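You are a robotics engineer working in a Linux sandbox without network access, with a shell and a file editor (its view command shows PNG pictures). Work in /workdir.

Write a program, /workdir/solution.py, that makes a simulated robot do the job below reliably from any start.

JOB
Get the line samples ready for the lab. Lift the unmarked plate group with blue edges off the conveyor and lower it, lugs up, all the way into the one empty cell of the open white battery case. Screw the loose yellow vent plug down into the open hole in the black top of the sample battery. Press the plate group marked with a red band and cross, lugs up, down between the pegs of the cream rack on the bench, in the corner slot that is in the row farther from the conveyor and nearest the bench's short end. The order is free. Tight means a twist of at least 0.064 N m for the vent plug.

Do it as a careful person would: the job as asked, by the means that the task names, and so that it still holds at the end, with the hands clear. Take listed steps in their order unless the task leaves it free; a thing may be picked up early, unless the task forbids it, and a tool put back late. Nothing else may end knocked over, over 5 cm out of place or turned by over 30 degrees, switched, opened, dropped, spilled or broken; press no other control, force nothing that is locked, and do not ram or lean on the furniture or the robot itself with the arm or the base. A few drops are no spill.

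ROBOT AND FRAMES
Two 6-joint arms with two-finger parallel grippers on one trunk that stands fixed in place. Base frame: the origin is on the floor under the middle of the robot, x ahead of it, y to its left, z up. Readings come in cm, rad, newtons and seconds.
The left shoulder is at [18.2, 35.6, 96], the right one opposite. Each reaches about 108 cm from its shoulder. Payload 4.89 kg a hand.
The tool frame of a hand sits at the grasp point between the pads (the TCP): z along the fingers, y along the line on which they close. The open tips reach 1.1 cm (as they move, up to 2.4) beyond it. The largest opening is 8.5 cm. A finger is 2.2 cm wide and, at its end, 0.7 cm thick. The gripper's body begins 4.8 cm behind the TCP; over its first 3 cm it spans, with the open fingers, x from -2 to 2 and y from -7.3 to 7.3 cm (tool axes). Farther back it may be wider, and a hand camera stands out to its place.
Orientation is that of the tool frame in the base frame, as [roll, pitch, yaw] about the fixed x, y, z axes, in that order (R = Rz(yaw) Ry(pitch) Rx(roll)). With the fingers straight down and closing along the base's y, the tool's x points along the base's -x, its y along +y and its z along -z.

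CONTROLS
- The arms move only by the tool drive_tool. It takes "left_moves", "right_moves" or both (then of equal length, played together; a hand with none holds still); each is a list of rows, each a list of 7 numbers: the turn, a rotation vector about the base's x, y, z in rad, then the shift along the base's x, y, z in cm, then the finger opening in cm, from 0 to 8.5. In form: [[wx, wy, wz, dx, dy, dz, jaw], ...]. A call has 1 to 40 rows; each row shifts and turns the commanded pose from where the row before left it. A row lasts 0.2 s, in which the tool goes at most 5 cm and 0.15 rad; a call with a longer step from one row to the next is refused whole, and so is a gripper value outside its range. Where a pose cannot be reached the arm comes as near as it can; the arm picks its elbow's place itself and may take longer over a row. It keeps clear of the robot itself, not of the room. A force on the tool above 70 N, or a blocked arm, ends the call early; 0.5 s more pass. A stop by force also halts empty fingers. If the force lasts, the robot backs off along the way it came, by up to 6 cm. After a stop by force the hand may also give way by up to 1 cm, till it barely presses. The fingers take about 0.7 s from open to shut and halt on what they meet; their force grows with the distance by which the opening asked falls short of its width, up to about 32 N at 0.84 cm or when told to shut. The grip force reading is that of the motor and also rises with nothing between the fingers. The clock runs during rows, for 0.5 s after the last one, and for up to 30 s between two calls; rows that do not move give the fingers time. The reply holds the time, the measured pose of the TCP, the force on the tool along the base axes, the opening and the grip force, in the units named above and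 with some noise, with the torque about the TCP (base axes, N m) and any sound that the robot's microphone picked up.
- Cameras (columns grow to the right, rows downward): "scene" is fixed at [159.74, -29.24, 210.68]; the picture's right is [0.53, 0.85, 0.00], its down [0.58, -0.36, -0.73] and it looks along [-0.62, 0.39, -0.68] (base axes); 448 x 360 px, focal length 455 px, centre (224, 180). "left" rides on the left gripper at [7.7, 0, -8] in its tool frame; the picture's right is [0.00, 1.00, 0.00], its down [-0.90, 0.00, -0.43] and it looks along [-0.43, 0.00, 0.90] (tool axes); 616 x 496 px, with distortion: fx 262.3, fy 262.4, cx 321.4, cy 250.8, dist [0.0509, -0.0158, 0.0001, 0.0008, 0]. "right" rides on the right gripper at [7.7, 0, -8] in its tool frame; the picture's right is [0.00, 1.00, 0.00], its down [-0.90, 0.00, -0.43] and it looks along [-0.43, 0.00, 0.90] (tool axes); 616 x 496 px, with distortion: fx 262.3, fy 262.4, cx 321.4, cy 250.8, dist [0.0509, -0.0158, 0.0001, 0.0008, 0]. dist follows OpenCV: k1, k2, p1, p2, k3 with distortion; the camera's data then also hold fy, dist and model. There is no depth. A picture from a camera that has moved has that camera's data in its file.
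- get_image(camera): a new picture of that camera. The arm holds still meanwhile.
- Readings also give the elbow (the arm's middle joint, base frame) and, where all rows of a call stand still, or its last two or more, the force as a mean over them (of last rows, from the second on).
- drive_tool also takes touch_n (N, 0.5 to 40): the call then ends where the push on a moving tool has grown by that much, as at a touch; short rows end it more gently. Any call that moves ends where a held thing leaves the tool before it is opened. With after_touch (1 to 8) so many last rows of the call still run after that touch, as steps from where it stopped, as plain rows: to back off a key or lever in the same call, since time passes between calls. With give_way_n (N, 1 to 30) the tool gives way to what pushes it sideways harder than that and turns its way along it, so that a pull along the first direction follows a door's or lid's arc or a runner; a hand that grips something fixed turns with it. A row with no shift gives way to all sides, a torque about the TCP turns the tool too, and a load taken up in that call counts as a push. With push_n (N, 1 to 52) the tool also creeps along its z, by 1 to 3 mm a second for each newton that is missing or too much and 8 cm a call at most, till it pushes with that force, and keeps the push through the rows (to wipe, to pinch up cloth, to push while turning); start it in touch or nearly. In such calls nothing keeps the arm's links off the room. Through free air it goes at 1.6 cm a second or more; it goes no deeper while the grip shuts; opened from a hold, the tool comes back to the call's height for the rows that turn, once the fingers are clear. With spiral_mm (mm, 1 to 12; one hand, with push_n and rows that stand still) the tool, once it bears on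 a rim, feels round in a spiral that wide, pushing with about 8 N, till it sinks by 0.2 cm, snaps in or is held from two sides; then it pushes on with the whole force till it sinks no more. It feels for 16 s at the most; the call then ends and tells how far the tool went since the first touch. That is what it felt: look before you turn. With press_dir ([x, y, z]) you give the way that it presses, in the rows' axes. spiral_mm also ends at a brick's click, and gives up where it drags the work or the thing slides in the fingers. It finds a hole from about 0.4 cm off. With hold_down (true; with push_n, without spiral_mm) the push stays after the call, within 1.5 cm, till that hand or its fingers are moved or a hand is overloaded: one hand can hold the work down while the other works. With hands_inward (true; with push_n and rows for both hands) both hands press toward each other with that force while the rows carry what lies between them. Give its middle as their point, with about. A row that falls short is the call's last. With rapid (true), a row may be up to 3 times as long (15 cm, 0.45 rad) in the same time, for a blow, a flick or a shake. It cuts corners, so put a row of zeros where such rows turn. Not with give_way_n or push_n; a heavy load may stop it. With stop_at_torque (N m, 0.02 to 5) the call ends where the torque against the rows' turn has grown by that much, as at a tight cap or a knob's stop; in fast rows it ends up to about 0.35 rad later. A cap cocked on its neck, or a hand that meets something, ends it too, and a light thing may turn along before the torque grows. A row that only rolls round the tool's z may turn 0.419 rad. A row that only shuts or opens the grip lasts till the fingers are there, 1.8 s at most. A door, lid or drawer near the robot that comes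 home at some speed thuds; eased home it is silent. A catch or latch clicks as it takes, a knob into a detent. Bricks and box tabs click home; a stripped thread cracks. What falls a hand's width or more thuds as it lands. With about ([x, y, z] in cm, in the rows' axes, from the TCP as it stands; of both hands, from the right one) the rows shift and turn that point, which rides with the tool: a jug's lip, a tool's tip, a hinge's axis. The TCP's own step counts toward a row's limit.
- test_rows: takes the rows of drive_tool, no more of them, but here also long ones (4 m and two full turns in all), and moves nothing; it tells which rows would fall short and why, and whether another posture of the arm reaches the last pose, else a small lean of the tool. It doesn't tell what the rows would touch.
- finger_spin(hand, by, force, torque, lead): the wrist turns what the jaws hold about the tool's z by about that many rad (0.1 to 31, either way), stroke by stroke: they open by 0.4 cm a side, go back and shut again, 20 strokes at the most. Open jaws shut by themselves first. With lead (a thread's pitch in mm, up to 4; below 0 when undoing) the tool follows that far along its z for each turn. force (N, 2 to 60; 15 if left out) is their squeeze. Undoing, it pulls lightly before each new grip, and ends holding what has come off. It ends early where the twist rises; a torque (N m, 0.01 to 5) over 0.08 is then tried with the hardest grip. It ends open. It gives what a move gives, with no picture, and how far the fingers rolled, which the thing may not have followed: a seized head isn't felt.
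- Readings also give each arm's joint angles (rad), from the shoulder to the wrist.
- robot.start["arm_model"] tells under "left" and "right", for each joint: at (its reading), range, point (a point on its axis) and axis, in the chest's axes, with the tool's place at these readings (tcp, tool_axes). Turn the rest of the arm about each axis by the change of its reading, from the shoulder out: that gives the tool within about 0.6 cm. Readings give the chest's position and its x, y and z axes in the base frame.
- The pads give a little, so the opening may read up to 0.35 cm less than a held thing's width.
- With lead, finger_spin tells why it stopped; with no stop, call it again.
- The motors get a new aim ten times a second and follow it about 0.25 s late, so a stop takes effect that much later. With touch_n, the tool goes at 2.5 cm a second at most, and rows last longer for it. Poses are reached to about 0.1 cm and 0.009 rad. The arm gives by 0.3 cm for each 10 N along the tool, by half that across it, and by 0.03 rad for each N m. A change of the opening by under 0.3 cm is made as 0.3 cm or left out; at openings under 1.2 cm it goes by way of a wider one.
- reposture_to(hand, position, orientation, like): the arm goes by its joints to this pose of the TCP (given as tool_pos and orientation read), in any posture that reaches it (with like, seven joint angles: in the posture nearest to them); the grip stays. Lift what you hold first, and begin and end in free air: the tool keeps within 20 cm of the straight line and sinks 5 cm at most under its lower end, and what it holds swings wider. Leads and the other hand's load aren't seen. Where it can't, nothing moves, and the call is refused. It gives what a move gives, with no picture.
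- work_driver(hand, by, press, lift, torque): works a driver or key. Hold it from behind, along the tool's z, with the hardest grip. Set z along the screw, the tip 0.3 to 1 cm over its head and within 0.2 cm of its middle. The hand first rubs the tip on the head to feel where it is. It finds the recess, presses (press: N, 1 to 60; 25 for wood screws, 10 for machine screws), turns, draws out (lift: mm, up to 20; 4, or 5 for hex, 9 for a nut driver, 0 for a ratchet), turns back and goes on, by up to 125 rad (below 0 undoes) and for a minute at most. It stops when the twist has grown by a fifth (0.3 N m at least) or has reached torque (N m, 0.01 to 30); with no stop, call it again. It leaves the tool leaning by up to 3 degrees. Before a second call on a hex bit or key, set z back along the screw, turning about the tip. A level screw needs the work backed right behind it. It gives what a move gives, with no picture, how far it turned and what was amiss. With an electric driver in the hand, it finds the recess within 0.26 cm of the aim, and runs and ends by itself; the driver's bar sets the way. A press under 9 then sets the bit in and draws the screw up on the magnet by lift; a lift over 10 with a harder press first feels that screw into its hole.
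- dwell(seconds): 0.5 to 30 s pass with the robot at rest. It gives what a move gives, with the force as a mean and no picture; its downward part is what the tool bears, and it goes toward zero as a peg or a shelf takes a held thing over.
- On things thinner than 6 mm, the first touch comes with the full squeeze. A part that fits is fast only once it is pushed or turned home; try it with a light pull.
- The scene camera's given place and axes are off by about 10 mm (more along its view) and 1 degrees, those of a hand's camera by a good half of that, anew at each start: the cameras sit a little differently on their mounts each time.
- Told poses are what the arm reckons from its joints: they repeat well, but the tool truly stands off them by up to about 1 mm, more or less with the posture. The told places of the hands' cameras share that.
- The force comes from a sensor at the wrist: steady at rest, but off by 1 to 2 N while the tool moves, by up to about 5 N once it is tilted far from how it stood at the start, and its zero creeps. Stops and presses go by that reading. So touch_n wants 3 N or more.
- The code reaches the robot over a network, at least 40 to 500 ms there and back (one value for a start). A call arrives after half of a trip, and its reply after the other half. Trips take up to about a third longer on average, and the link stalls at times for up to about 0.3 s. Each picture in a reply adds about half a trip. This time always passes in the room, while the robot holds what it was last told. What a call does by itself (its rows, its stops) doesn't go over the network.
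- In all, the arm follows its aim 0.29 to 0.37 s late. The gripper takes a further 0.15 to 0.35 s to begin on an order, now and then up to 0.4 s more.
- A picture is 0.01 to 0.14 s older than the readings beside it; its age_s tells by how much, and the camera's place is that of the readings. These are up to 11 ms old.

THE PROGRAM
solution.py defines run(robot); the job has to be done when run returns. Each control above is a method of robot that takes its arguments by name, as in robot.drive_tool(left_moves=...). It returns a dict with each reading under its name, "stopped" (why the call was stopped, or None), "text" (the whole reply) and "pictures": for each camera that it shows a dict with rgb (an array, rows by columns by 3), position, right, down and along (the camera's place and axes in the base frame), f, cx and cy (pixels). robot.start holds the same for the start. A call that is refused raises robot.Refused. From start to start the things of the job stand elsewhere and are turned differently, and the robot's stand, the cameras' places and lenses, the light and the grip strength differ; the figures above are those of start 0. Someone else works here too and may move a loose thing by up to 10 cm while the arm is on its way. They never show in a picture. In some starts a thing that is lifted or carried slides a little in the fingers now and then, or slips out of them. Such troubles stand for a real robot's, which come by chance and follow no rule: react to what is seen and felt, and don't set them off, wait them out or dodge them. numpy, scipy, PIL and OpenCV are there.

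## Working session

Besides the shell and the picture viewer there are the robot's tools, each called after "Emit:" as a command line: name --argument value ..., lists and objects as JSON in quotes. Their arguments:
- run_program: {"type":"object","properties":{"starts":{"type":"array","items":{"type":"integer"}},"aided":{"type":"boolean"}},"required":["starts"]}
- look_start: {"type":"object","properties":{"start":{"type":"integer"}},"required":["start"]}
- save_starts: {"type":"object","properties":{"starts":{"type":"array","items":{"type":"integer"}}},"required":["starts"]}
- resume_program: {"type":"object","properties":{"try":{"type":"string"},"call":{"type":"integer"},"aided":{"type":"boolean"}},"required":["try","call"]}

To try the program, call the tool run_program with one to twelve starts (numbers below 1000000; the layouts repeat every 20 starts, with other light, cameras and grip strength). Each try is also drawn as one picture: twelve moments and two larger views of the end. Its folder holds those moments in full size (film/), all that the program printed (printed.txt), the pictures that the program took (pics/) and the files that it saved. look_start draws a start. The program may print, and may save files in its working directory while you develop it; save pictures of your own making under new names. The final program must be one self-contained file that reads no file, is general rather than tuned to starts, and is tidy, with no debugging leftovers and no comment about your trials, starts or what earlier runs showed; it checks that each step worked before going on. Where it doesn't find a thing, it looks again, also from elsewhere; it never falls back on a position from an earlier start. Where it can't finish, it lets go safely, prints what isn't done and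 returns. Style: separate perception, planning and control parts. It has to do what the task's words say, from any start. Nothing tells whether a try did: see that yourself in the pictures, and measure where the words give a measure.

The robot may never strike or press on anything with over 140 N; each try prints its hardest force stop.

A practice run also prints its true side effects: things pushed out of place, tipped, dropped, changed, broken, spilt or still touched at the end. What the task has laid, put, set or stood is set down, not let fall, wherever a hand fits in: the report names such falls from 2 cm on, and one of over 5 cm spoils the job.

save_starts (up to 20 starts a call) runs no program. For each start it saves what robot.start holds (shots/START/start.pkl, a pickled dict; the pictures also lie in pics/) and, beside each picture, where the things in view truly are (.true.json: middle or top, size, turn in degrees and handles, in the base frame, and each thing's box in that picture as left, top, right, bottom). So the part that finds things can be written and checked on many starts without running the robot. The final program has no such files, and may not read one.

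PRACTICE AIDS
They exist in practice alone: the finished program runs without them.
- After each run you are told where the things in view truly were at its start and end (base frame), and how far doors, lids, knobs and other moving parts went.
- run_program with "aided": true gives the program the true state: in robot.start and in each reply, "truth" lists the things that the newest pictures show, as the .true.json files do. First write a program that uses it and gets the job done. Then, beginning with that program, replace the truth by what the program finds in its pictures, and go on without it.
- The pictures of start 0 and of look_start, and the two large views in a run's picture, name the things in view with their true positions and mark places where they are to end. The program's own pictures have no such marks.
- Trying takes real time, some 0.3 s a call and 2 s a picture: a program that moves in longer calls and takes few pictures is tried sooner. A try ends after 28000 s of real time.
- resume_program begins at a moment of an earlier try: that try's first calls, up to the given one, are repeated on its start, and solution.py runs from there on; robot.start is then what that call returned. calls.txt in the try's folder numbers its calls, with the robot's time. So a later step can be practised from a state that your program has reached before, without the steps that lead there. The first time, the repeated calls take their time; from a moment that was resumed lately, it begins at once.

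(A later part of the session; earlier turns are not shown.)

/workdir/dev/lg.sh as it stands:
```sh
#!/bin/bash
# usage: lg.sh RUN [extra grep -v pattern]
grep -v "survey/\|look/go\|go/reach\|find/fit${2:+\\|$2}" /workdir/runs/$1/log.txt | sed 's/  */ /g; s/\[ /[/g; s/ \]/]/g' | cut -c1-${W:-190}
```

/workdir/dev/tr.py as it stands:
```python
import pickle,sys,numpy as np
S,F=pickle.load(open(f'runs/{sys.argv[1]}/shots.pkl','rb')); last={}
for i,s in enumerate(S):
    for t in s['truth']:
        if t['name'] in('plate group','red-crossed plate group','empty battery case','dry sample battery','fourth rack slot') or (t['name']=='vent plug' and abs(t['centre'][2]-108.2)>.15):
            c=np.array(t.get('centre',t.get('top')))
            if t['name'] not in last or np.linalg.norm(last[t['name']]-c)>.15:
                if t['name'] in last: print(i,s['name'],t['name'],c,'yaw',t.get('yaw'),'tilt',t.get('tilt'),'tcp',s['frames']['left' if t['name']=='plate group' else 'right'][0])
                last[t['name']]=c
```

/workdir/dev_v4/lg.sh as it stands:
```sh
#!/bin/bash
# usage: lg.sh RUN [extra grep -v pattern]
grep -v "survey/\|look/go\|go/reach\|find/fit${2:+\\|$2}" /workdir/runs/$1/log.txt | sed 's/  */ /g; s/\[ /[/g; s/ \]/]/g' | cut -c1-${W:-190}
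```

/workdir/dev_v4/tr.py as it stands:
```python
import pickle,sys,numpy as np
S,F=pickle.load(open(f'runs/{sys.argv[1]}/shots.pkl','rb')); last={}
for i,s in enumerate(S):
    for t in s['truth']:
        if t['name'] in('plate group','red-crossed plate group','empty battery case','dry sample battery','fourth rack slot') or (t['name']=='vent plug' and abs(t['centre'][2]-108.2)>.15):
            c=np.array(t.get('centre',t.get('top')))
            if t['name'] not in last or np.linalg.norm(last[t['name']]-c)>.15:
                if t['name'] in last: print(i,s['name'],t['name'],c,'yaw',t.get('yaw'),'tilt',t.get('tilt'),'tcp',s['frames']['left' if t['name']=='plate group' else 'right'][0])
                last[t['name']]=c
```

Emit:
run_program --starts '[4,11,12,13,14,15,16,17,18,19]' --aided true

```text
start 4: the program ran to its end; ended at 1616 s after 554 calls; force stops 0; side effects: none; picture: runs/027_start4/film.png
truly, at the start (base frame, cm): plate group middle [107.5, 54.2, 99.5], turned 45.0 degrees; dry sample battery middle [81.3, -21.9, 99.6], turned 44.0 degrees; red-crossed plate group middle [42.1, 4.5, 97.5], turned 45.0 degrees; fourth rack slot top [82.7, -1.4, 90.8], turned 45.0 degrees; vent plug middle [71.8, -15.3, 108.2], turned 44.0 degrees; vent plug middle [75.0, -18.6, 108.2], turned 44.0 degrees; vent plug middle [78.2, -21.8, 108.2], turned 44.0 degrees; vent plug middle [62.9, -4.9, 90.8], turned 45.0 degrees; vent plug middle [81.3, -25.1, 108.2], turned 44.0 degrees; vent plug middle [84.5, -28.3, 108.2], turned 44.0 degrees; white plate group middle [60.3, 12.8, 97.9], turned 135.0 degrees
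truly, at the end (base frame, cm): plate group middle [69.9, 22.5, 97.9], turned -45.0 degrees; dry sample battery middle [81.3, -21.9, 99.6], turned 44.0 degrees; red-crossed plate group middle [88.0, -5.0, 96.9], turned -133.0 degrees; fourth rack slot top [82.7, -1.4, 90.8], turned 45.0 degrees
truly, parts that move: tamper foot slides from 0 (shut) to 28 (open) mm: -0 at the start, -0 to -0 on the way, -0 at the end; slat belt slides from 0 (shut) to 520 (open) mm: -0 at the start, -0 to -0 on the way, -0 at the end; top bench drawer slides from 0 (shut) to 380 (open) mm: 0 at the start, 0 to 0 on the way, 0 at the end
Trying to screw the vent plug into the sample battery: the plug met no neck.
Trying to press the red-marked plate group into the rack: the right hand stopped in row 7 (right hand): the held thing left the tool; the commanded pose is now the measured one.
Trying to press the red-marked plate group into the rack: the right hand stopped in row 4 (right hand): the held thing left the tool; the commanded pose is now the measured one.
Trying to put the red-marked plate group back: the red-marked plate group is not in the fingers, which are 0.0 cm apart.
Trying to press the red-marked plate group into the rack: the rack was not found.
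Trying to press the red-marked plate group into the rack: the rack was not found.
Trying to press the red-marked plate group into the rack: the rack was not found.
Trying to press the red-marked plate group into the rack: the rack was not found.
Trying to press the red-marked plate group into the rack: the rack was not found.
Trying to press the red-marked plate group into the rack: the rack was not found.
Not done: press the red-marked plate group into the rack.

start 11: the program ran to its end; ended at 788 s after 267 calls; force stops 0; side effects: none; picture: runs/027_start11/film.png
truly, at the start (base frame, cm): plate group middle [107.5, 54.1, 99.5], turned 45.0 degrees; dry sample battery middle [82.9, -34.9, 99.6], turned -136.0 degrees; red-crossed plate group middle [43.7, -1.6, 97.5], turned 45.0 degrees; fourth rack slot top [82.7, -1.4, 90.8], turned 45.0 degrees
truly, at the end (base frame, cm): plate group middle [71.3, 16.3, 97.9], turned -45.0 degrees; dry sample battery middle [82.9, -34.9, 99.6], turned -136.0 degrees; red-crossed plate group middle [82.6, -1.5, 98.3], turned 45.0 degrees; fourth rack slot top [82.7, -1.4, 90.8], turned 45.0 degrees
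truly, parts that move: tamper foot slides from 0 (shut) to 28 (open) mm: -0 at the start, -0 to -0 on the way, -0 at the end; slat belt slides from 0 (shut) to 520 (open) mm: -0 at the start, -0 to -0 on the way, -0 at the end; top bench drawer slides from 0 (shut) to 380 (open) mm: 0 at the start, 0 to 0 on the way, 0 at the end
Trying to screw the vent plug into the sample battery: the right hand stopped in row 8 (right hand): the held thing left the tool; the commanded pose is now the measured one.
Trying to press the red-marked plate group into the rack: the right hand stopped in row 9 (right hand): the held thing left the tool; the commanded pose is now the measured one.
Trying to press the red-marked plate group into the rack: the right hand stopped in row 10 (right hand): the held thing left the tool; the commanded pose is now the measured one.
Trying to lower the blue-edged plate group into the case: the left hand stopped in row 8 (left hand): the held thing left the tool; the commanded pose is now the measured one.
Trying to lower the blue-edged plate group into the case: the left hand stopped in row 9 (left hand): the held thing left the tool; the commanded pose is now the measured one.
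The job is done.

start 12: the program ran to its end; ended at 369 s after 159 calls; force stops 0; side effects: none; picture: runs/027_start12/film.png
truly, at the start (base frame, cm): plate group middle [111.0, 50.6, 99.5], turned 45.0 degrees; dry sample battery middle [81.5, -40.0, 99.6], turned 45.0 degrees; red-crossed plate group middle [46.2, -6.1, 97.5], turned 45.0 degrees; fourth rack slot top [86.3, -5.0, 90.8], turned 45.0 degrees; white plate group middle [64.4, 2.2, 97.9], turned 135.0 degrees; white plate group middle [67.6, 5.4, 97.9], turned 135.0 degrees; white plate group middle [70.8, 8.6, 97.9], turned 135.0 degrees; empty battery case middle [72.4, 10.2, 98.0], turned 135.0 degrees
truly, at the end (base frame, cm): plate group middle [73.9, 11.8, 97.9], turned -45.0 degrees; dry sample battery middle [81.4, -40.0, 99.6], turned 45.0 degrees; red-crossed plate group middle [86.2, -5.0, 98.3], turned 45.0 degrees; fourth rack slot top [86.3, -5.0, 90.8], turned 45.0 degrees; vent plug middle [71.8, -33.6, 108.2], turned 45.0 degrees; vent plug middle [75.0, -36.8, 108.2], turned 45.0 degrees
truly, parts that move: tamper foot slides from 0 (shut) to 28 (open) mm: -0 at the start, -0 to -0 on the way, -0 at the end; slat belt slides from 0 (shut) to 520 (open) mm: -0 at the start, -0 to -0 on the way, -0 at the end; top bench drawer slides from 0 (shut) to 380 (open) mm: 0 at the start, 0 to 0 on the way, 0 at the end
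The job is done.

start 13: the program ran to its end; ended at 333 s after 146 calls; force stops 0; side effects: none; picture: runs/027_start13/film.png
truly, at the start (base frame, cm): plate group middle [104.0, 57.7, 99.5], turned 45.0 degrees; dry sample battery middle [77.1, -30.9, 99.6], turned -21.0 degrees; red-crossed plate group middle [40.1, 1.9, 97.5], turned 45.0 degrees; fourth rack slot top [79.2, 2.1, 90.8], turned 45.0 degrees; tamper foot middle [74.0, 86.5, 110.5], slid to -0.0 (shut 0.0, open 2.8)
truly, at the end (base frame, cm): plate group middle [67.7, 19.8, 97.9], turned -45.0 degrees; dry sample battery middle [77.1, -30.9, 99.6], turned -21.0 degrees; red-crossed plate group middle [79.1, 2.1, 98.3], turned 45.0 degrees; fourth rack slot top [79.2, 2.1, 90.8], turned 45.0 degrees; vent plug middle [71.1, -40.8, 108.2], turned 53.0 degrees; vent plug middle [72.7, -36.5, 108.2], turned -21.0 degrees; vent plug middle [74.3, -32.3, 108.2], turned -21.0 degrees
truly, parts that move: tamper foot slides from 0 (shut) to 28 (open) mm: -0 at the start, -0 to -0 on the way, -0 at the end; slat belt slides from 0 (shut) to 520 (open) mm: -0 at the start, -0 to -0 on the way, -0 at the end; top bench drawer slides from 0 (shut) to 380 (open) mm: 0 at the start, 0 to 0 on the way, 0 at the end
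The job is done.

start 14: the program ran to its end; ended at 385 s after 151 calls; force stops 0; side effects: none; picture: runs/027_start14/film.png
truly, at the start (base frame, cm): plate group middle [107.5, 54.1, 99.5], turned 45.0 degrees; dry sample battery middle [75.9, -35.6, 99.6], turned -142.0 degrees; red-crossed plate group middle [43.6, -1.6, 97.5], turned 45.0 degrees; fourth rack slot top [82.7, -1.4, 90.8], turned 45.0 degrees; vent plug middle [73.3, -28.9, 108.2], turned -142.0 degrees; vent plug middle [76.2, -32.4, 108.2], turned -142.0 degrees; vent plug middle [79.0, -36.0, 108.2], turned -142.0 degrees
truly, at the end (base frame, cm): plate group middle [71.3, 16.3, 97.9], turned -45.0 degrees; dry sample battery middle [75.9, -35.6, 99.6], turned -142.0 degrees; red-crossed plate group middle [82.6, -1.4, 98.3], turned 45.0 degrees; fourth rack slot top [82.7, -1.4, 90.8], turned 45.0 degrees; vent plug middle [70.5, -25.3, 108.2], turned 2.0 degrees; vent plug middle [73.4, -28.9, 108.2], turned -142.0 degrees; vent plug middle [76.2, -32.4, 108.2], turned -142.0 degrees
truly, parts that move: tamper foot slides from 0 (shut) to 28 (open) mm: -0 at the start, -0 to -0 on the way, -0 at the end; slat belt slides from 0 (shut) to 520 (open) mm: -0 at the start, -0 to -0 on the way, -0 at the end; top bench drawer slides from 0 (shut) to 380 (open) mm: 0 at the start, 0 to 0 on the way, 0 at the end
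The job is done.

start 15: the program ran to its end; ended at 438 s after 161 calls; force stops 0; side effects: none; picture: runs/027_start15/film.png
truly, at the start (base frame, cm): plate group middle [107.5, 54.1, 99.5], turned 45.0 degrees; dry sample battery middle [71.1, -24.3, 99.6], turned 156.0 degrees; red-crossed plate group middle [42.2, -3.0, 97.5], turned 45.0 degrees; fourth rack slot top [82.7, -1.4, 90.8], turned 45.0 degrees; vent plug middle [70.3, -31.5, 108.2], turned 156.0 degrees; vent plug middle [68.5, -35.6, 108.2], turned 156.0 degrees; vent plug middle [72.2, -27.3, 108.2], turned 156.0 degrees; vent plug middle [74.1, -23.2, 108.2], turned 156.0 degrees; vent plug middle [75.9, -19.0, 108.2], turned 156.0 degrees; vent plug middle [62.9, -5.0, 90.8], turned 45.0 degrees; white plate group middle [60.4, 5.2, 97.9], turned 135.0 degrees; white plate group middle [63.6, 8.4, 97.9], turned 135.0 degrees
truly, at the end (base frame, cm): plate group middle [70.0, 14.9, 97.9], turned -45.0 degrees; dry sample battery middle [71.1, -24.4, 99.6], turned 156.0 degrees; red-crossed plate group middle [82.7, -1.5, 98.3], turned 45.0 degrees; fourth rack slot top [82.7, -1.4, 90.8], turned 45.0 degrees; vent plug middle [68.4, -35.6, 108.2], turned 156.0 degrees; vent plug middle [70.3, -31.5, 108.2], turned 156.0 degrees; vent plug middle [72.2, -27.3, 108.2], turned 156.0 degrees
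truly, parts that move: tamper foot slides from 0 (shut) to 28 (open) mm: -0 at the start, -0 to -0 on the way, -0 at the end; slat belt slides from 0 (shut) to 520 (open) mm: -0 at the start, -0 to -0 on the way, 0 at the end
The job is done.

start 16: the program ran to its end; ended at 473 s after 218 calls; force stops 0; side effects: none; picture: runs/027_start16/film.png
truly, at the start (base frame, cm): plate group middle [107.5, 54.1, 99.5], turned 45.0 degrees; dry sample battery middle [87.4, -33.3, 99.6], turned 39.0 degrees; red-crossed plate group middle [48.5, 3.2, 97.5], turned 45.0 degrees; fourth rack slot top [82.7, -1.4, 90.8], turned 45.0 degrees; vent plug middle [78.5, -25.8, 108.2], turned 39.0 degrees; vent plug middle [62.9, -5.0, 90.8], turned 45.0 degrees; vent plug middle [81.4, -29.4, 108.2], turned 39.0 degrees
truly, at the end (base frame, cm): plate group middle [76.3, 21.2, 97.9], turned -45.0 degrees; dry sample battery middle [87.4, -33.3, 99.6], turned 39.0 degrees; red-crossed plate group middle [82.6, -1.5, 98.3], turned 45.0 degrees; fourth rack slot top [82.7, -1.4, 90.8], turned 45.0 degrees
truly, parts that move: tamper foot slides from 0 (shut) to 28 (open) mm: -0 at the start, -0 to -0 on the way, -0 at the end; slat belt slides from 0 (shut) to 520 (open) mm: -0 at the start, -0 to -0 on the way, 0 at the end; top bench drawer slides from 0 (shut) to 380 (open) mm: 0 at the start, 0 to 0 on the way, 0 at the end
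Trying to lower the blue-edged plate group into the case: no free way for the right hand.
Trying to lower the blue-edged plate group into the case: no free way for the right hand.
Trying to lower the blue-edged plate group into the case: no free way for the right hand.
Trying to lower the blue-edged plate group into the case: no free way for the right hand.
Trying to lower the blue-edged plate group into the case: no free way for the right hand.
Trying to lower the blue-edged plate group into the case: no free way for the right hand.
Trying to lower the blue-edged plate group into the case: no free way for the right hand.
Trying to lower the blue-edged plate group into the case: no free way for the right hand.
Not done: lower the blue-edged plate group into the case.

start 17: the program ran to its end; ended at 395 s after 149 calls; force stops 0; side effects: none; picture: runs/027_start17/film.png
truly, at the start (base frame, cm): plate group middle [104.0, 57.7, 99.5], turned 45.0 degrees; dry sample battery middle [66.6, -22.1, 99.6], turned -134.0 degrees; red-crossed plate group middle [44.5, 2.2, 97.5], turned 45.0 degrees; fourth rack slot top [79.2, 2.1, 90.8], turned 45.0 degrees; vent plug middle [63.2, -15.8, 108.2], turned -134.0 degrees; vent plug middle [66.5, -18.9, 108.2], turned -134.0 degrees; vent plug middle [69.8, -22.1, 108.2], turned -134.0 degrees; tamper foot middle [74.0, 86.5, 110.5], slid to -0.0 (shut 0.0, open 2.8); vent plug middle [73.1, -25.2, 108.2], turned -134.0 degrees
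truly, at the end (base frame, cm): plate group middle [72.1, 20.1, 97.9], turned -45.0 degrees; dry sample battery middle [66.6, -22.1, 99.6], turned -134.0 degrees; red-crossed plate group middle [79.1, 2.0, 98.3], turned 45.0 degrees; fourth rack slot top [79.2, 2.1, 90.8], turned 45.0 degrees; vent plug middle [63.2, -15.8, 108.2], turned -134.0 degrees; vent plug middle [59.9, -12.6, 108.2], turned 52.0 degrees; vent plug middle [66.5, -18.9, 108.2], turned -134.0 degrees; vent plug middle [69.8, -22.1, 108.2], turned -134.0 degrees; vent plug middle [73.1, -25.2, 108.2], turned -134.0 degrees
truly, parts that move: tamper foot slides from 0 (shut) to 28 (open) mm: -0 at the start, -0 to -0 on the way, -0 at the end; slat belt slides from 0 (shut) to 520 (open) mm: -0 at the start, -0 to -0 on the way, -0 at the end; top bench drawer slides from 0 (shut) to 380 (open) mm: 0 at the start, 0 to 0 on the way, 0 at the end
The job is done.

start 18: the program ran to its end; ended at 384 s after 159 calls; force stops 0; side effects: none; picture: runs/027_start18/film.png
truly, at the start (base frame, cm): plate group middle [111.0, 50.6, 99.5], turned 45.0 degrees; dry sample battery middle [79.5, -39.8, 99.6], turned -135.0 degrees; red-crossed plate group middle [51.9, -0.4, 97.5], turned 45.0 degrees; fourth rack slot top [86.3, -5.0, 90.8], turned 45.0 degrees; vent plug middle [76.3, -33.4, 108.2], turned -135.0 degrees; vent plug middle [79.5, -36.7, 108.2], turned -135.0 degrees; vent plug middle [66.5, -8.5, 90.8], turned 45.0 degrees
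truly, at the end (base frame, cm): plate group middle [79.6, 17.6, 97.9], turned -45.0 degrees; dry sample battery middle [79.5, -39.8, 99.6], turned -135.0 degrees; red-crossed plate group middle [86.1, -5.1, 98.3], turned 45.0 degrees; fourth rack slot top [86.3, -5.0, 90.8], turned 45.0 degrees; vent plug middle [73.1, -30.2, 108.2], turned 91.0 degrees; vent plug middle [76.3, -33.4, 108.2], turned -135.0 degrees
truly, parts that move: tamper foot slides from 0 (shut) to 28 (open) mm: -0 at the start, -0 to -0 on the way, -0 at the end; slat belt slides from 0 (shut) to 520 (open) mm: -0 at the start, -0 to -0 on the way, -0 at the end; top bench drawer slides from 0 (shut) to 380 (open) mm: 0 at the start, 0 to 0 on the way, 0 at the end
The job is done.

start 19: the program ran to its end; ended at 376 s after 146 calls; force stops 0; side effects: none; picture: runs/027_start19/film.png
truly, at the start (base frame, cm): plate group middle [104.0, 57.7, 99.5], turned 45.0 degrees; dry sample battery middle [83.9, -27.8, 99.6], turned 42.0 degrees; red-crossed plate group middle [39.9, 6.8, 97.5], turned 45.0 degrees; fourth rack slot top [79.2, 2.1, 90.8], turned 45.0 degrees; vent plug middle [74.7, -20.8, 108.2], turned 42.0 degrees; vent plug middle [77.8, -24.2, 108.2], turned 42.0 degrees; vent plug middle [59.4, -1.4, 90.8], turned 45.0 degrees; vent plug middle [80.8, -27.6, 108.2], turned 42.0 degrees; white plate group middle [58.1, 15.1, 97.9], turned 135.0 degrees; vent plug middle [83.8, -31.0, 108.2], turned 42.0 degrees
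truly, at the end (base frame, cm): plate group middle [67.6, 24.8, 97.9], turned -45.0 degrees; dry sample battery middle [83.9, -27.8, 99.6], turned 42.0 degrees; red-crossed plate group middle [79.2, 2.1, 98.3], turned 46.0 degrees; fourth rack slot top [79.2, 2.1, 90.8], turned 45.0 degrees
truly, parts that move: tamper foot slides from 0 (shut) to 28 (open) mm: -0 at the start, -0 to -0 on the way, -0 at the end; slat belt slides from 0 (shut) to 520 (open) mm: -0 at the start, -0 to -0 on the way, -0 at the end
The job is done.
```

```bash
cd /workdir && python dev/tr.py 027_start4; W=200 dev/lg.sh 027_start4 "screw\|find_fallen\|lift/move_x" | sed -n '8,75p'
```

```text
17 work/bring vent plug [ 87.5 -31.7 112.2] yaw 13.0 tilt 1 tcp [ 87.54 -31.58 113.62]
20 bring/locate/look vent plug [62.9 -5.  90.8] yaw 47.0 tilt 0 tcp [ 63.74  -4.85 106.58]
23 work/bring vent plug [ 87.6 -31.7 112. ] yaw 14.0 tilt 0 tcp [ 87.55 -31.58 113.57]
31 recover/trace/look red-crossed plate group [62.8 -3.9 97.5] yaw -135.0 tilt 0 tcp [6.8020e+01 3.0000e-02 1.2094e+02]
41 recover/trace/look red-crossed plate group [88.  -5.  96.9] yaw -133.0 tilt 90 tcp [ 62.84  -3.69 120.71]
102 work/line_up/look plate group [ 69.5  22.7 116.1] yaw -45.0 tilt 2 tcp [ 69.05  23.13 122.82]
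105 cell_is_empty/locate/look plate group [69.9 22.5 97.9] yaw -45.0 tilt 0 tcp [ 70.13  19.32 121.39]
 fit <genexpr>/fit [0, 1, 2, 3, 4, 5] [42.99 0.66 90.] 140.4 pitch -0.0 moved [0.58 -0.69 0.] 0.12/0.02/572 
 fit <genexpr>/fit [0, 1, 2, 3, 4, 5] [41.3 8.36 90.] 158.8 pitch -0.0 moved [0.72 -0.64 0.] 0.15/0.03/584 
 fit <genexpr>/fit [0, 1, 2, 3, 4, 5] [97.98 -1.86 90.] 45.4 pitch -0.0 moved [0.26 -0.06 0.] 0.68/0.60/256 
 fit <genexpr>/fit [0, 1, 2, 3, 4, 5] [92.69 3.44 90.] 45.4 pitch -0.0 moved [0.26 -0. 0.] 0.52/0.13/304 
 fit <genexpr>/fit [0, 1, 2, 3, 4, 5] [103.24 -7.18 90.] 45.4 pitch -0.0 moved [0.22 -0.12 0.] 0.57/0.08/204 
 fit <genexpr>/fit [0, 1, 2, 3, 4, 5] [62.85 -4.88 90.] 0.0 pitch -0.0 moved [0.1 0.12 0.] 0.92/0.92/96 ERR vent plug [-0.05 0.02 0.] -45.0 tilt 0
 fit <genexpr>/fit [0, 1, 2, 3, 4, 5] [95. -28. 90.] 0.0 pitch -0.0 moved [0. 0. 0.] 0.00/0.00/0 
 fit <genexpr>/fit [0, 1, 2, 3, 4, 5] [84. -17.5 90.] 0.0 pitch -0.0 moved [0. 0. 0.] 0.00/0.00/0 
 fit <genexpr>/fit [6, 7, 8, 9, 10, 11] [68.29 20.74 90.] 44.9 pitch -0.0 moved [0.02 -0.04 0.] 0.83/0.24/1200 ERR empty bat [-0.05 -0.04 0.] -0.1 tilt 0
 fit <genexpr>/fit [6, 7, 8, 9, 10, 11] [65.06 17.5 90.] 45.0 pitch -0.0 moved [0.04 -0.04 0.] 0.76/0.20/1123 
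 fit <genexpr>/fit [6, 7, 8, 9, 10, 11] [71.53 23.97 90.] 44.9 pitch -0.0 moved [0. -0.04 0.] 0.73/0.20/1226 
 fit <genexpr>/fit [6, 7, 8, 9, 10, 11] [107.63 54.25 92.] 45.0 pitch -0.0 moved [0.97 0.08 0.] 0.67/0.33/298 ERR plate gro [0.12 -0.06 0.05] 0.0 tilt 0
 fit <genexpr>/fit [6, 7, 8, 9, 10, 11] [107.78 54.02 92.] 41.6 pitch -0.0 moved [-2.24 -0.32 0.] 0.60/0.36/298 ERR plate gro [0.1 -0.32 0.05] -3.4 tilt 0
 fit <genexpr>/fit [6, 7, 8, 9, 10, 11] [105.73 52.48 92.] 40.6 pitch -0.0 moved [1.39 0.11 0.] 0.35/0.17/298 ERR plate gro [-2.46 -0.16 0.05] -4.4 tilt 0
 fit <genexpr>/fit [6, 7, 8, 9, 10, 11] [111.29 55.94 92.] 38.0 pitch -0.0 moved [-1.32 -0.95 0.] 0.25/0.22/298 
 fit refit/fit [12, 13] [81.27 -21.86 90.] 134.4 pitch -0.0 moved [-0.06 -0.02 0.] 0.55/0.49/400 ERR dry sampl [0.05 -0. 0.05] 0.4 tilt 0
 fit refit/fit [14, 15] [62.87 -4.88 90.] 0.0 pitch -0.0 moved [0.02 0. 0.] 0.93/0.93/48 ERR vent plug [-0.03 0.02 0.] -45.0 tilt 0
 fit confirm/fit [16] [62.87 -4.92 90.] 0.0 pitch -0.0 moved [0. -0.04 0.] 0.92/0.92/24 ERR vent plug [-0.03 -0.02 0.] -45.0 tilt 0
#39 107 r take/meets/shift [62.89 -4.86 92.72] 73/5.3 F [-0.1 -0.2 -0.3] T [0.03 -0.01 -0.02] g 4.72 0.0 {'touch_n': 6} 
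#40 109 r bring/take/grip [62.89 -4.86 92.73] 73/5.3 F [-0.2 -0.2 0.] T [0.03 -0.03 -0.02] g 2.64 25.6 
#41 114 r bring/lift/move [62.85 -4.86 113.55] 73/4.6 F [-0.1 0.2 -0.9] T [-0.01 0. -0.02] g 2.64 26.1 
 fit confirm/fit [17] [81.33 -21.98 90.] 134.2 pitch -0.0 moved [-0.13 0.04 0.] 0.55/0.27/95 ERR dry sampl [-0.08 0.04 0.05] 0.2 tilt 0
#45 122 r bring/reach/move [87.61 -31.57 111.91] 40/5.1 F [-1.1 -0.4 0.3] T [0.06 -0.15 -0.01] g 2.64 25.3 
#46 126 r bring/meets/shift [87.69 -31.53 109.9] 40/5.1 F [-0.7 -0.3 0.1] T [0.11 -0.13 -0.01] g 2.64 26.1 {'touch_n': 4} TOUCH
#47 127 r bring/meets/shift [87.69 -31.52 109.89] 40/5.1 F [0. -0.3 1.8] T [0.08 -0.06 -0.02] g 2.64 25.5 {'touch_n': 4} 
#48 129 r recover/back_off/move [87.6 -31.62 113.96] 40/5.0 F [-0.7 -0.1 -0.1] T [0.02 -0.11 -0.03] g 2.64 25.7 
#51 143 r recover/put_back/move [62.89 -4.81 95.21] 73/4.9 F [-0.2 -0.3 0.] T [0.04 -0.04 -0.01] g 2.64 25.2 {'touch_n': 10} 
#52 145 r recover/put_back/move [62.86 -4.83 92.94] 73/4.9 F [-0.8 0. 0.] T [0. -0.13 -0.02] g 2.64 25.4 {'touch_n': 10} 
#53 146 r put_back/meets/shift [62.87 -4.81 92.46] 73/4.9 F [-0.4 -0.7 1.] T [0.09 -0.06 -0.01] g 2.64 25.9 {'touch_n': 6} 
#54 148 r let_go/let_go/grip [62.88 -4.81 92.35] 73/4.9 F [-0.5 -0.4 0.1] T [0.05 -0.09 -0.01] g 3.76 0.1 
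#55 153 r let_go/back_off/move [62.83 -4.85 113.61] 73/4.9 F [-0.3 -0.2 -0.5] T [0.03 -0.07 -0.02] g 3.76 0.1 
#56 155 r let_go/let_go/grip [62.83 -4.85 113.6] 73/4.9 F [-0.5 0. -0.5] T [-0.01 -0.09 -0.01] g 3.76 0.0 
 fit refit/fit [18, 19] [81.27 -21.86 90.] 134.3 pitch -0.0 moved [0. 0. 0.] 0.58/0.52/378 ERR dry sampl [0.05 -0. 0.05] 0.3 tilt 0
 fit refit/fit [20, 21] [62.83 -4.92 90.] 0.0 pitch -0.0 moved [-0.04 -0.04 0.] 0.93/0.93/48 ERR vent plug [-0.07 0.08 0.] 43.0 tilt 0
 fit confirm/fit [22] [62.83 -4.96 90.] 0.0 pitch -0.0 moved [0. -0.04 0.] 0.92/0.92/24 ERR vent plug [-0.07 0.04 0.] 43.0 tilt 0
#68 179 r take/meets/shift [62.87 -4.91 92.63] 73/5.2 F [-0.3 -0.5 -0.3] T [0.09 -0.04 -0.01] g 4.76 0.1 {'touch_n': 6} 
#69 181 r bring/take/grip [62.86 -4.91 92.64] 73/5.2 F [-0.5 -0.9 -0.3] T [0.14 -0.1 -0.02] g 2.64 25.7 
#70 187 r bring/lift/move [62.78 -4.93 113.56] 73/4.9 F [-0.4 0. -1.] T [0.02 -0.08 -0.02] g 2.64 26.1 
 fit confirm/fit [23] [81.33 -21.98 90.] 134.2 pitch -0.0 moved [-0.13 0.04 0.] 0.55/0.31/93 ERR dry sampl [-0.08 0.04 0.05] 0.2 tilt 0
#74 194 r bring/reach/move [87.57 -31.57 111.87] 40/5.0 F [-0.3 -0.5 0.1] T [0.1 -0.05 -0.01] g 2.64 25.8 
#75 198 r bring/meets/shift [87.64 -31.55 110.08] 40/5.0 F [0.2 -0.5 0.3] T [0.05 -0.12 -0.01] g 2.64 25.5 {'touch_n': 4} TOUCH
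#76 200 r bring/meets/shift [87.64 -31.55 110.08] 40/5.0 F [-0.1 0. 0.3] T [-0.01 -0.09 -0.01] g 2.64 25.2 {'touch_n': 4} TOUCH
#96 268 r let_go/let_go/grip [87.6 -31.54 110.1] -30/5.0 F [0.3 -0.3 -0.3] T [0.04 0.02 -0.02] g 3.68 0.1 
#97 270 r let_go/back_off/move [87.61 -31.56 114.07] -30/5.0 F [-0.2 0. -0.1] T [0.02 -0.05 -0.02] g 3.68 0.1 
 fit refit/fit [24, 25] [81.28 -21.88 90.] 134.3 pitch -0.0 moved [-0.02 0. 0.] 0.64/0.61/377 ERR dry sampl [0.03 -0. 0.05] 0.3 tilt 0
 fit refit/fit [26, 27] [97.82 -1.93 90.] 45.6 pitch -0.0 moved [-0.16 0.06 0.] 0.57/0.43/254 
 fit refit/fit [28, 29] [42.09 4.57 90.] 45.3 pitch -0.0 moved [0.02 0.04 0.] 0.73/0.64/288 ERR red-cross [0.04 0.06 0.05] 0.3 tilt 0
 fit confirm/fit [30] [42.06 4.54 90.] 45.0 pitch -0.0 moved [-0.04 -0. 0.] 0.70/0.40/104 ERR red-cross [0. 0.06 0.05] 0.0 tilt 0
#112 301 r take/meets/shift [42.11 4.55 100.99] 45/-15.2 F [0.7 0.7 0.1] T [-0.08 0.07 -0.02] g 7.0 0.1 {'touch_n': 6} 
#113 304 r work/take/grip [42.1 4.56 101.] 45/-15.2 F [0.8 0.4 0.1] T [0.05 -0.1 -0.01] g 3.84 25.8 
#114 306 r work/lift/move [42.15 4.5 110.57] 45/-15.0 F [0.2 0.4 -12.4] T [-0.07 0. -0.02] g 3.84 25.9 
PRINT Trying to press the red-marked plate group into the rack: the right hand stopped in row 7 (right hand): the held thing left the tool; the commanded pose is now the measured one.
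#117 319 r recover/let_go/grip [67.97 0.09 110.7] -134/-14.8 F [-1.5 -1.1 -0.1] T [0.17 -0.23 -0.05] g 7.04 0.0 
#118 321 r recover/move [67.95 0.07 117.62] -134/-14.8 F [-1.1 -1.1 -0.6] T [0.17 -0.2 -0.03] g 7.04 0.0 
 fit <genexpr>/fit [31, 32, 33, 34, 35] [62.73 -7.05 90.44] 44.5 pitch 10.2 moved [-0.15 0.52 0.01] 0.49/0.10/667 ERR red-cross [-0.97 -0.89 -0.07] -0.5 tilt 0
 fit <genexpr>/fit [31, 32, 33, 34, 35] [60.56 -3.83 90.1] 46.2 pitch 6.8 moved [1.04 -0.5 -0.21] 0.54/0.20/582 ERR red-cross [-0.61 0.74 -0.12] 1.2 tilt 0
 fit <genexpr>/fit [31, 32, 33, 34, 35] [63.22 -4.21 89.91] 44.9 pitch -0.1 moved [0.02 -0.42 -0.01] 0.62/0.26/598 ERR red-cross [0.06 -0.17 -0.06] -0.1 tilt 0
 fit <genexpr>/fit [31, 32, 33, 34, 35] [64.49 -5.28 90.14] 45.6 pitch -0.6 moved [-0.04 0.35 -0.] 0.53/0.09/665 ERR red-cross [0.12 -0.88 -0.08] 0.6 tilt 0
 fit <genexpr>/fit [31, 32, 33, 34, 35] [62.56 -3.68 89.92] 45.2 pitch 0.3 moved [0.14 -1.99 -0.23] 0.68/0.41/587 ERR red-cross [0.03 0.16 -0.03] 0.2 tilt 0
 fit <genexpr>/fit [31, 32, 33, 34, 35] [63.93 -3.21 89.98] 45.8 pitch -5.4 moved [-1.2 -0.4 -0.12] 0.56/0.20/589 ERR red-cross [0.57 -0.09 -0.06] 0.8 tilt 0
 fit <genexpr>/fit [31, 32, 33, 34, 35] [63.05 -2.76 89.92] 45.5 pitch -4.1 moved [-1.3 -1.88 -0.4] 0.61/0.27/579 ERR red-cross [0.45 0.3 -0.1] 0.5 tilt 0
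 fit <genexpr>/fit [31, 32, 33, 34, 35] [64.49 -2.72 90.08] 45.7 pitch -8.5 moved [-0.65 1.93 -0.25] 0.52/0.13/605 ERR red-cross [0.9 -0.12 -0.1] 0.7 tilt 0
 fit <genexpr>/fit [31, 32, 33, 34, 35] [61.93 -4.64 89.96] 45.4 pitch 5.2 moved [1.24 0.39 -0.12] 0.64/0.24/555 ERR red-cross [-0.45 0.09 -0.06] 0.4 tilt 0
 fit <genexpr>/fit [31, 32, 33, 34, 35] [62.99 -7.78 90.64] 44.6 pitch 11.8 moved [-0.37 -0.03 -1.5] 0.43/0.03/652 ERR red-cross [-1.13 -1.17 -0.17] -0.4 tilt 0
 fit <genexpr>/fit [31, 32, 33, 34, 35] [61.43 -4.42 90.01] 45.4 pitch 6.0 moved [1.22 -1.74 -1.8] 0.58/0.17/547 ERR red-cross [-0.54 0.3 -0.06] 0.4 tilt 0
 fit <genexpr>/fit [31, 32, 33, 34, 35] [62.84 -3.75 89.89] 45.5 pitch -0.4 moved [-0.1 -0. -1.51] 0.78/0.60/587 ERR red-cross [0.08 0.08 -0.06] 0.5 tilt 0
 fit <genexpr>/fit [31, 32, 33, 34, 35] [63.31 -4.53 89.94] 45.6 pitch 0.6 moved [-0.49 1.64 -1.65] 0.61/0.23/581 ERR red-cross [-0.01 -0.3 -0.05] 0.6 tilt 0
 fit <genexpr>/fit [31, 32, 33, 34, 35] [61.01 -1.49 90.29] 44.1 pitch -1.5 moved [0.37 0.15 -1.49] 0.47/0.05/656 ERR red-cross [0.2 1.29 -0.15] -0.9 tilt 0
```

```bash
cd /workdir && python dev/tr.py 027_start11; grep -B3 "left the tool" runs/027_start11/log.txt | grep -v PRINT | sed 's/  */ /g' | cut -c1-170; echo; W=200 dev/lg.sh 027_start16 | grep -B8 -m1 "no free way"
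```

```text
17 recover/trace/look vent plug [63.4 -4.3 90.8] yaw 51.0 tilt 0 tcp [ 62.77  -5.   112.92]
27 work/bring vent plug [ 76.7 -25.  111.8] yaw -23.0 tilt 0 tcp [ 76.72 -24.99 113.6 ]
55 work red-crossed plate group [ 82.7  -1.5 107.1] yaw 45.0 tilt 0 tcp [ 82.88  -1.21 110.63]
56 find_slot/locate/look red-crossed plate group [82.6 -1.5 98.3] yaw 45.0 tilt 0 tcp [ 77.51  -1.22 113.6 ]
63 recover/trace/look plate group [106.9  53.5  99.5] yaw 42.0 tilt 0 tcp [ 95.57  51.41 120.73]
71 recover/trace/look plate group [106.3  52.9  99.5] yaw 43.0 tilt 0 tcp [ 95.23  51.2  121.78]
79 work/line_up/look plate group [ 71.3  16.3 117.1] yaw -45.0 tilt 2 tcp [ 70.69  17.03 122.82]
82 cell_is_empty/locate/look plate group [71.3 16.3 97.9] yaw -45.0 tilt 0 tcp [ 71.55  13.11 121.4 ]
 fit confirm/fit [16] [62.85 -5. 90. ] 0.0 pitch -0.0 moved [ 0.02 -0.07 0. ] 0.92/0.92/24 ERR vent plug [-0.05 -0. 0. ] -45.0 tilt 0
#38 107 r take/meets/shift [62.86 -4.94 92.63] 113/0.3 F [ 0.4 -0.2 0.2] T [0.02 0.06 0. ] g 4.72 0.1 {'touch_n': 6} 
#39 109 r bring/take/grip [62.86 -4.93 92.62] 113/0.3 F [0.4 0. 0.1] T [0. 0.06 0. ] g 2.68 25.1 
#40 112 r bring/lift/move [62.78 -4.97 99.97] 113/-0.3 F [ 0. -0.1 -0.2] T [ 0.02 0.03 -0.04] g 0.0 18.8 stopped in row 8 (right hand): the held thing left the tool; the 
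--
 fit confirm/fit [34] [43.69 -1.55 90. ] 44.9 pitch -0.0 moved [ 0.07 -0.04 0. ] 0.68/0.59/136 ERR red-cross [0.03 0.04 0.05] -0.1 tilt 0
#107 289 r take/meets/shift [ 43.88 -1.3 101.11] 45/19.9 F [0.2 0.8 0.4] T [-0.13 0.06 -0.04] g 7.0 0.1 {'touch_n': 6} 
#108 291 r work/take/grip [ 43.88 -1.32 101.03] 45/19.9 F [1.8 1. 0.4] T [ 0.09 -0.22 0. ] g 3.92 24.5 
#109 294 r work/lift/move [ 43.87 -1.37 109.16] 45/20.3 F [ 0.4 0.6 -0.2] T [-0.1 0.06 -0.06] g 0.0 19.9 stopped in row 9 (right hand): the held thing left the tool; the 
--
 fit confirm/fit [44] [43.67 -1.46 89.96] 45.4 pitch -0.2 moved [ 0.09 0. -0.07] 0.68/0.59/136 ERR red-cross [0.05 0.09 0.01] 0.4 tilt 0
#132 377 r take/meets/shift [ 43.92 -1.31 100.99] 46/20.1 F [0.3 0.3 0.2] T [-0.05 0.07 -0.03] g 7.0 0.1 {'touch_n': 6} 
#133 379 r work/take/grip [ 43.92 -1.32 100.99] 46/20.1 F [1.3 0.1 1.7] T [-0.42 0.5 0. ] g 3.92 23.9 
#134 382 r work/lift/move [ 43.86 -1.32 110.65] 46/20.3 F [ 0.5 0.8 -0.7] T [-0.08 0.06 -0.06] g 0.0 18.7 stopped in row 10 (right hand): the held thing left the tool; th
--
 fit confirm/fit [62] [107.48 54.24 92. ] 45.8 pitch -0.0 moved [-0.04 0.11 0. ] 0.80/0.74/107 ERR plate gro [0.08 0.12 0.05] 0.8 tilt 0
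#184 530 l take/meets/shift [106.76 53.36 104.76] 45/50.2 F [-0.9 -0.8 0.4] T [ 0.07 -0.1 0.03] g 7.04 0.1 {'touch_n': 6} 
#185 532 l work/take/grip [106.73 53.39 104.78] 45/50.2 F [-2.2 0.9 0.9] T [ 0.12 -0.13 0.03] g 3.8 24.6 
#186 535 l work/lift/move [105.2 51.76 109.77] 45/50.1 F [-0.9 -0.7 0. ] T [ 0.09 -0.13 0. ] g 0.0 16.7 stopped in row 8 (left hand): the held thing left the tool; the co
--
 fit confirm/fit [70] [107.05 53.64 92.11] 42.5 pitch -0.6 moved [ 0.04 -0.04 -0. ] 0.86/0.83/87 ERR plate gro [0.13 0.04 0.16] 0.5 tilt 0
#206 605 l take/meets/shift [106.2 52.92 104.91] 43/50.0 F [-1.1 -0.8 0.4] T [ 0.07 -0.12 0.01] g 7.08 0.1 {'touch_n': 6} 
#207 607 l work/take/grip [106.19 52.95 104.9 ] 43/50.0 F [-1.8 0.4 0.4] T [ 0.14 -0.23 -0.02] g 3.8 24.4 
#208 610 l work/lift/move [104.81 51.57 111.91] 43/50.2 F [-0.9 -0.7 -0.3] T [ 0.12 -0.14 0. ] g 0.0 20.6 stopped in row 9 (left hand): the held thing left the tool; the 

#135 307 r hand_over/take_lug/grip [78.69 17.52 112.04] 45/30.0 F [-3.6 2.5 0.6] T [0.09 -0.01 0.07] g 1.21 21.0 
#136 309 l hand_over/let_go/grip [75.48 21.9 108.63] -45/50.2 F [0.9 0.4 2.8] T [0.2 0.34 -0.1] g 5.47 0.0 
#137 311 l let_go/back_off/move [71.06 26.17 113.6] -45/50.4 F [1.3 -0.4 3.1] T [0.29 0.4 -0.07] g 5.47 0.1 
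#138 312 r work/hand_over/shift [78.66 17.72 110.62] 45/29.8 F [-1.9 1.7 -7.2] T [-0.12 -0.19 0.06] g 1.21 20.7 
#139 316 r work/hand_over/shift [78.63 17.63 107.12] 45/30.5 F [-1.1 0.9 8.4] T [-0.04 -0.08 -0.02] g 1.21 20.9 {'touch_n': 14} 
#140 318 r hand_over/free_second_hand/grip [78.54 17.76 107.11] 45/30.5 F [-3.8 2. -0.9] T [0.09 -0.1 -0.02] g 1.6 0.0 
#141 319 r hand_over/free_second_hand/shift [78.62 17.6 110.33] 45/30.0 F [-0.2 -0.5 -1.1] T [0.19 -0.14 0.04] g 1.68 0.2 
 fit refit/fit [36, 37] [74.78 19.56 90.] 45.2 pitch -0.0 moved [-0.02 -0. 0.] 0.82/0.62/518 ERR empty bat [0.1 -0.02 0.] 0.2 tilt 0
PRINT Trying to lower the blue-edged plate group into the case: no free way for the right hand.
```

```bash
cd /workdir && grep -v "<genexpr>" runs/027_start4/log.txt | sed 's/  */ /g' | cut -c1-170 | sed -n '/#114 /,/#150 /p'; for r in 023 024; do grep -H -B2 "left the tool" runs/${r}_*/log.txt | grep "#" | sed 's/  */ /g; s/runs.//; s/.log.txt//' | cut -c1-110; done
```

```text
#114 306 r work/lift/move [ 42.15 4.5 110.57] 45/-15.0 F [ 0.2 0.4 -12.4] T [-0.07 0. -0.02] g 3.84 25.9 
#115 314 r go/reach/move [ 54.74 -8.06 110.53] -134/-14.8 F [ -0.9 -0.6 -12.8] T [ 0.13 -0.16 -0.02] g 3.8 25.7 
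#116 316 r go/reach/move [ 67.97 0.08 110.68] -134/-14.7 F [-1.4 -0.9 -0.4] T [ 0.15 -0.23 -0.04] g 0.0 20.6 stopped in row 7 (right hand): the held thing left the tool; 
PRINT Trying to press the red-marked plate group into the rack: the right hand stopped in row 7 (right hand): the held thing left the tool; the commanded pose is now the 
#117 319 r recover/let_go/grip [ 67.97 0.09 110.7 ] -134/-14.8 F [-1.5 -1.1 -0.1] T [ 0.17 -0.23 -0.05] g 7.04 0.0 
#118 321 r recover/move [ 67.95 0.07 117.62] -134/-14.8 F [-1.1 -1.1 -0.6] T [ 0.17 -0.2 -0.03] g 7.04 0.0 
#119 327 r go/reach/move [ 68.02 0.03 120.94] 34/5.2 F [-0.5 -0.2 -1. ] T [ 0.04 -0.1 -0.03] g 7.04 0.0 
#121 330 r go/reach/move [ 67.85 0.14 120.8 ] 84/5.0 F [-0.2 -0.1 -0.2] T [ 0.01 -0.04 -0.01] g 7.04 0.1 
#123 335 r go/reach/move [ 68.05 0.02 120.84] -16/4.7 F [-0.5 0. 0. ] T [ 0.01 -0.08 -0.03] g 7.04 0.0 
#125 341 r go/reach/move [ 65.63 2.4 120.36] 134/-4.7 F [ 0.1 -0.2 0. ] T [ 0.03 -0.01 -0.03] g 7.04 0.0 
#127 349 r go/reach/move [ 65.87 -4.83 120.35] -66/-5.1 F [-0.8 0.2 -0.4] T [ 0.01 -0.14 -0.01] g 7.04 0.1 
#128 350 r go/reach/move [ 69.2 -2.83 120.55] -66/-5.0 F [-1.1 -0.3 0.2] T [ 0.06 -0.17 -0.04] g 7.04 0.1 
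#130 384 r go/reach/move [ 81.08 -1.33 110.3 ] -2/9.9 F [ 0.2 -0.3 -0.2] T [ 0.06 -0.03 -0.03] g 7.04 0.1 
#132 387 r go/reach/move [ 81.62 -2.66 110.21] 53/10.3 F [-0.1 -0.2 -0.3] T [ 0.05 -0.05 -0.02] g 7.04 0.1 
 fit refit/fit [36, 37] [97.84 -1.94 90. ] 45.5 pitch -0.0 moved [ 0. -0.02 0. ] 0.55/0.30/268 
#134 390 r go/reach/move [ 62.88 -3.77 114.56] 99/9.9 F [-0.8 -0.3 -0.8] T [ 0.09 -0.12 -0.04] g 7.04 0.1 
#136 394 r go/reach/move [ 62.92 -3.76 114.59] 34/10.0 F [-0.6 -0.5 -0.4] T [ 0.08 -0.13 -0.03] g 7.04 0.0 
 fit refit/fit [38, 39] [62.82 -3.78 89.92] 45.5 pitch -0.2 moved [-0.04 -0. 0.03] 0.75/0.62/278 ERR red-cross [ 0.07 0.08 -0.03] 0.5 tilt 0
#138 402 r go/reach/move [ 62.6 -3.73 108.87] -134/-15.5 F [-1.2 -0.9 0.1] T [ 0.13 -0.19 -0.03] g 7.04 0.1 
#139 403 r go/reach/move [ 62.85 -3.85 108.85] -134/-14.9 F [-0.9 -0.7 -0.7] T [ 0.14 -0.17 -0.02] g 7.04 0.1 
 fit confirm/fit [40] [62.99 -3.72 90.06] 45.3 pitch -0.7 moved [ 0.17 -0.08 0.13] 0.69/0.38/104 ERR red-cross [0.18 0.06 0.1 ] 0.3 tilt 0
#141 408 r take/meets/shift [ 62.76 -3.74 100.96] -134/-15.0 F [-0.9 -1.1 0.1] T [ 0.16 -0.16 -0.01] g 7.04 0.1 {'touch_n': 6} 
#142 410 r work/take/grip [ 62.77 -3.76 101. ] -134/-14.9 F [ 1.1 -1. -0.2] T [ 0.44 -0.6 -0.11] g 3.8 26.1 
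#143 413 r work/lift/move [ 62.77 -3.79 110.52] -135/-15.4 F [ -0.8 -0.6 -13.2] T [ 0.13 -0.17 -0.03] g 3.8 25.3 
#144 416 r go/reach/move [ 76.24 5.06 110.64] -134/-15.2 F [ -1.1 -1. -12. ] T [ 0.18 -0.16 -0.02] g 3.8 25.5 
#145 418 r go/reach/move [ 82.67 -1.43 110.56] -134/-14.7 F [-1.1 -0.5 -0.2] T [ 0.11 -0.16 -0.02] g 2.8 0.1 stopped in row 4 (right hand): the held thing left the tool; 
PRINT Trying to press the red-marked plate group into the rack: the right hand stopped in row 4 (right hand): the held thing left the tool; the commanded pose is now the 
#146 420 r go/reach/move [ 76.23 4.9 110.61] -134/-14.6 F [-0.8 -1.4 0. ] T [ 0.22 -0.14 0.01] g 0.0 19.2 
#147 422 r go/reach/move [ 62.82 -3.74 110.47] -134/-15.2 F [-0.3 -0.9 -0.1] T [ 0.14 -0.07 0. ] g 0.0 18.8 
PRINT Trying to put the red-marked plate group back: the red-marked plate group is not in the fingers, which are 0.0 cm apart.
#148 425 r recover/let_go/grip [ 62.87 -3.77 110.47] -134/-15.1 F [-0.5 -0.8 -0.3] T [ 0.14 -0.11 -0.01] g 7.04 0.1 
#149 427 r recover/move [ 62.88 -3.77 117.51] -134/-15.1 F [-0.9 -0.8 -0.9] T [ 0.16 -0.18 -0.02] g 7.04 0.1 
#150 433 r go/reach/move [ 62.84 -3.69 120.71] 34/4.7 F [-0.1 -0.2 -0.7] T [ 0.06 -0.05 -0.02] g 7.04 0.0 
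023_start2-#38 82 r work/take/move [ 48.22 -1.95 101.97] 46/19.8 F [ 0.3 -0.7 0.5] T [0.02 0.07 0.05] g 6.99 0
023_start2-#39 84 r work/take/grip [ 48.25 -1.98 101.98] 46/19.8 F [ 0.4 -1.1 0.2] T [ 0.12 0.05 -0.12] g 3.8 
023_start2:#40 86 r work/lift/move [ 48.21 -1.98 109.26] 46/20.2 F [ 0.1 -0.6 -0.8] T [ 0.06 -0.02 0.01] g 0.0
023_start7-#244 550 l work/take/move [106.33 45.78 105.2 ] 47/54.2 F [-1.1 3.3 0.1] T [-0.23 -0.17 -0.33] g 7.
023_start7-#245 552 l work/take/grip [106.28 45.71 105.19] 47/54.2 F [-0.6 1.4 -0.1] T [-0.1 -0.14 -0.16] g 3.
023_start7:#246 554 l work/lift/move [105.33 44.62 109.12] 47/53.9 F [-0.6 2.5 -0.6] T [-0.1 -0.16 -0.24] g 0.
024_start10-#116 263 l work/take/move [106.94 53.51 105.18] 45/52.4 F [0.6 1.2 0.9] T [-0.21 0.2 -0.06] g 7.04
024_start10-#117 265 l work/take/grip [106.95 53.51 105.16] 45/52.4 F [2. 0.8 1.5] T [-0.18 0.17 -0.05] g 3.84
024_start10:#118 267 l work/lift/move [105.72 52.17 109.31] 45/52.0 F [0.5 1.1 1.1] T [-0.21 0.2 -0.11] g 0.0 
024_start11-#39 112 r work/take/grip [ 43.41 -1.85 102.04] 45/20.2 F [0.4 0. 1.3] T [-0.15 0.23 -0.02] g 3.8 2
024_start11-#40 115 r work/lift/move [ 43.4 -1.74 112.01] 45/19.9 F [ 0.2 0.3 -12.2] T [-0.1 0.08 -0.05] g 3.8
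024_start11:#41 121 r go/reach/move [ 82.23 -1.69 111.25] 45/20.0 F [1.1 1.1 1.7] T [-0.11 0.08 -0.06] g 0.0 2
024_start12-#194 418 l work/take/move [106.58 45.99 105.29] 46/53.0 F [ 2.2 -1.7 2. ] T [0.04 0.3 0.26] g 7.07
024_start12-#195 420 l work/take/grip [106.57 45.99 105.31] 46/53.1 F [ 0.6 -0.2 1.8] T [0.09 0.07 0.03] g 3.8
024_start12:#196 423 l work/lift/move [104.49 43.96 111.1 ] 46/53.0 F [ 0.8 -0.9 0.6] T [0.07 0.09 0.06] g 0.0
024_start4-#163 383 r work/take/move [62.91 -4.9 92.67] 73/5.2 F [-0.2 -0.2 -0.3] T [ 0.06 -0.06 -0.01] g 4.72
024_start4-#164 385 r work/take/grip [62.91 -4.91 92.67] 73/5.1 F [0.4 0.2 2.4] T [ 0.05 -0.11 -0.03] g 2.64 2
024_start4:#165 388 r work/lift/move [ 62.88 -4.96 103.7 ] 73/5.1 F [-0.4 -0.2 -0.9] T [ 0.06 -0.07 -0.03] g 0
024_start4-#231 547 l work/take/move [106.89 53.56 105.27] 44/52.2 F [-0.3 -0.6 1. ] T [-0.04 -0.02 0.01] g 7.
024_start4-#232 549 l work/take/grip [106.88 53.55 105.3 ] 45/52.2 F [1.2 0.1 1.5] T [-0.11 0.08 0.08] g 3.8 2
024_start4:#233 551 l work/lift/move [105.77 52.35 109.23] 45/51.9 F [ 1.5 -0.2 0.1] T [0.01 0.08 0.09] g 0.0 
024_start9:#43 113 r enter/reach/move [ 85.96 -5.22 109.2 ] 45/20.0 F [ 1.4 -1.1 -0.3] T [0.14 0.19 0.12] g 0.
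```

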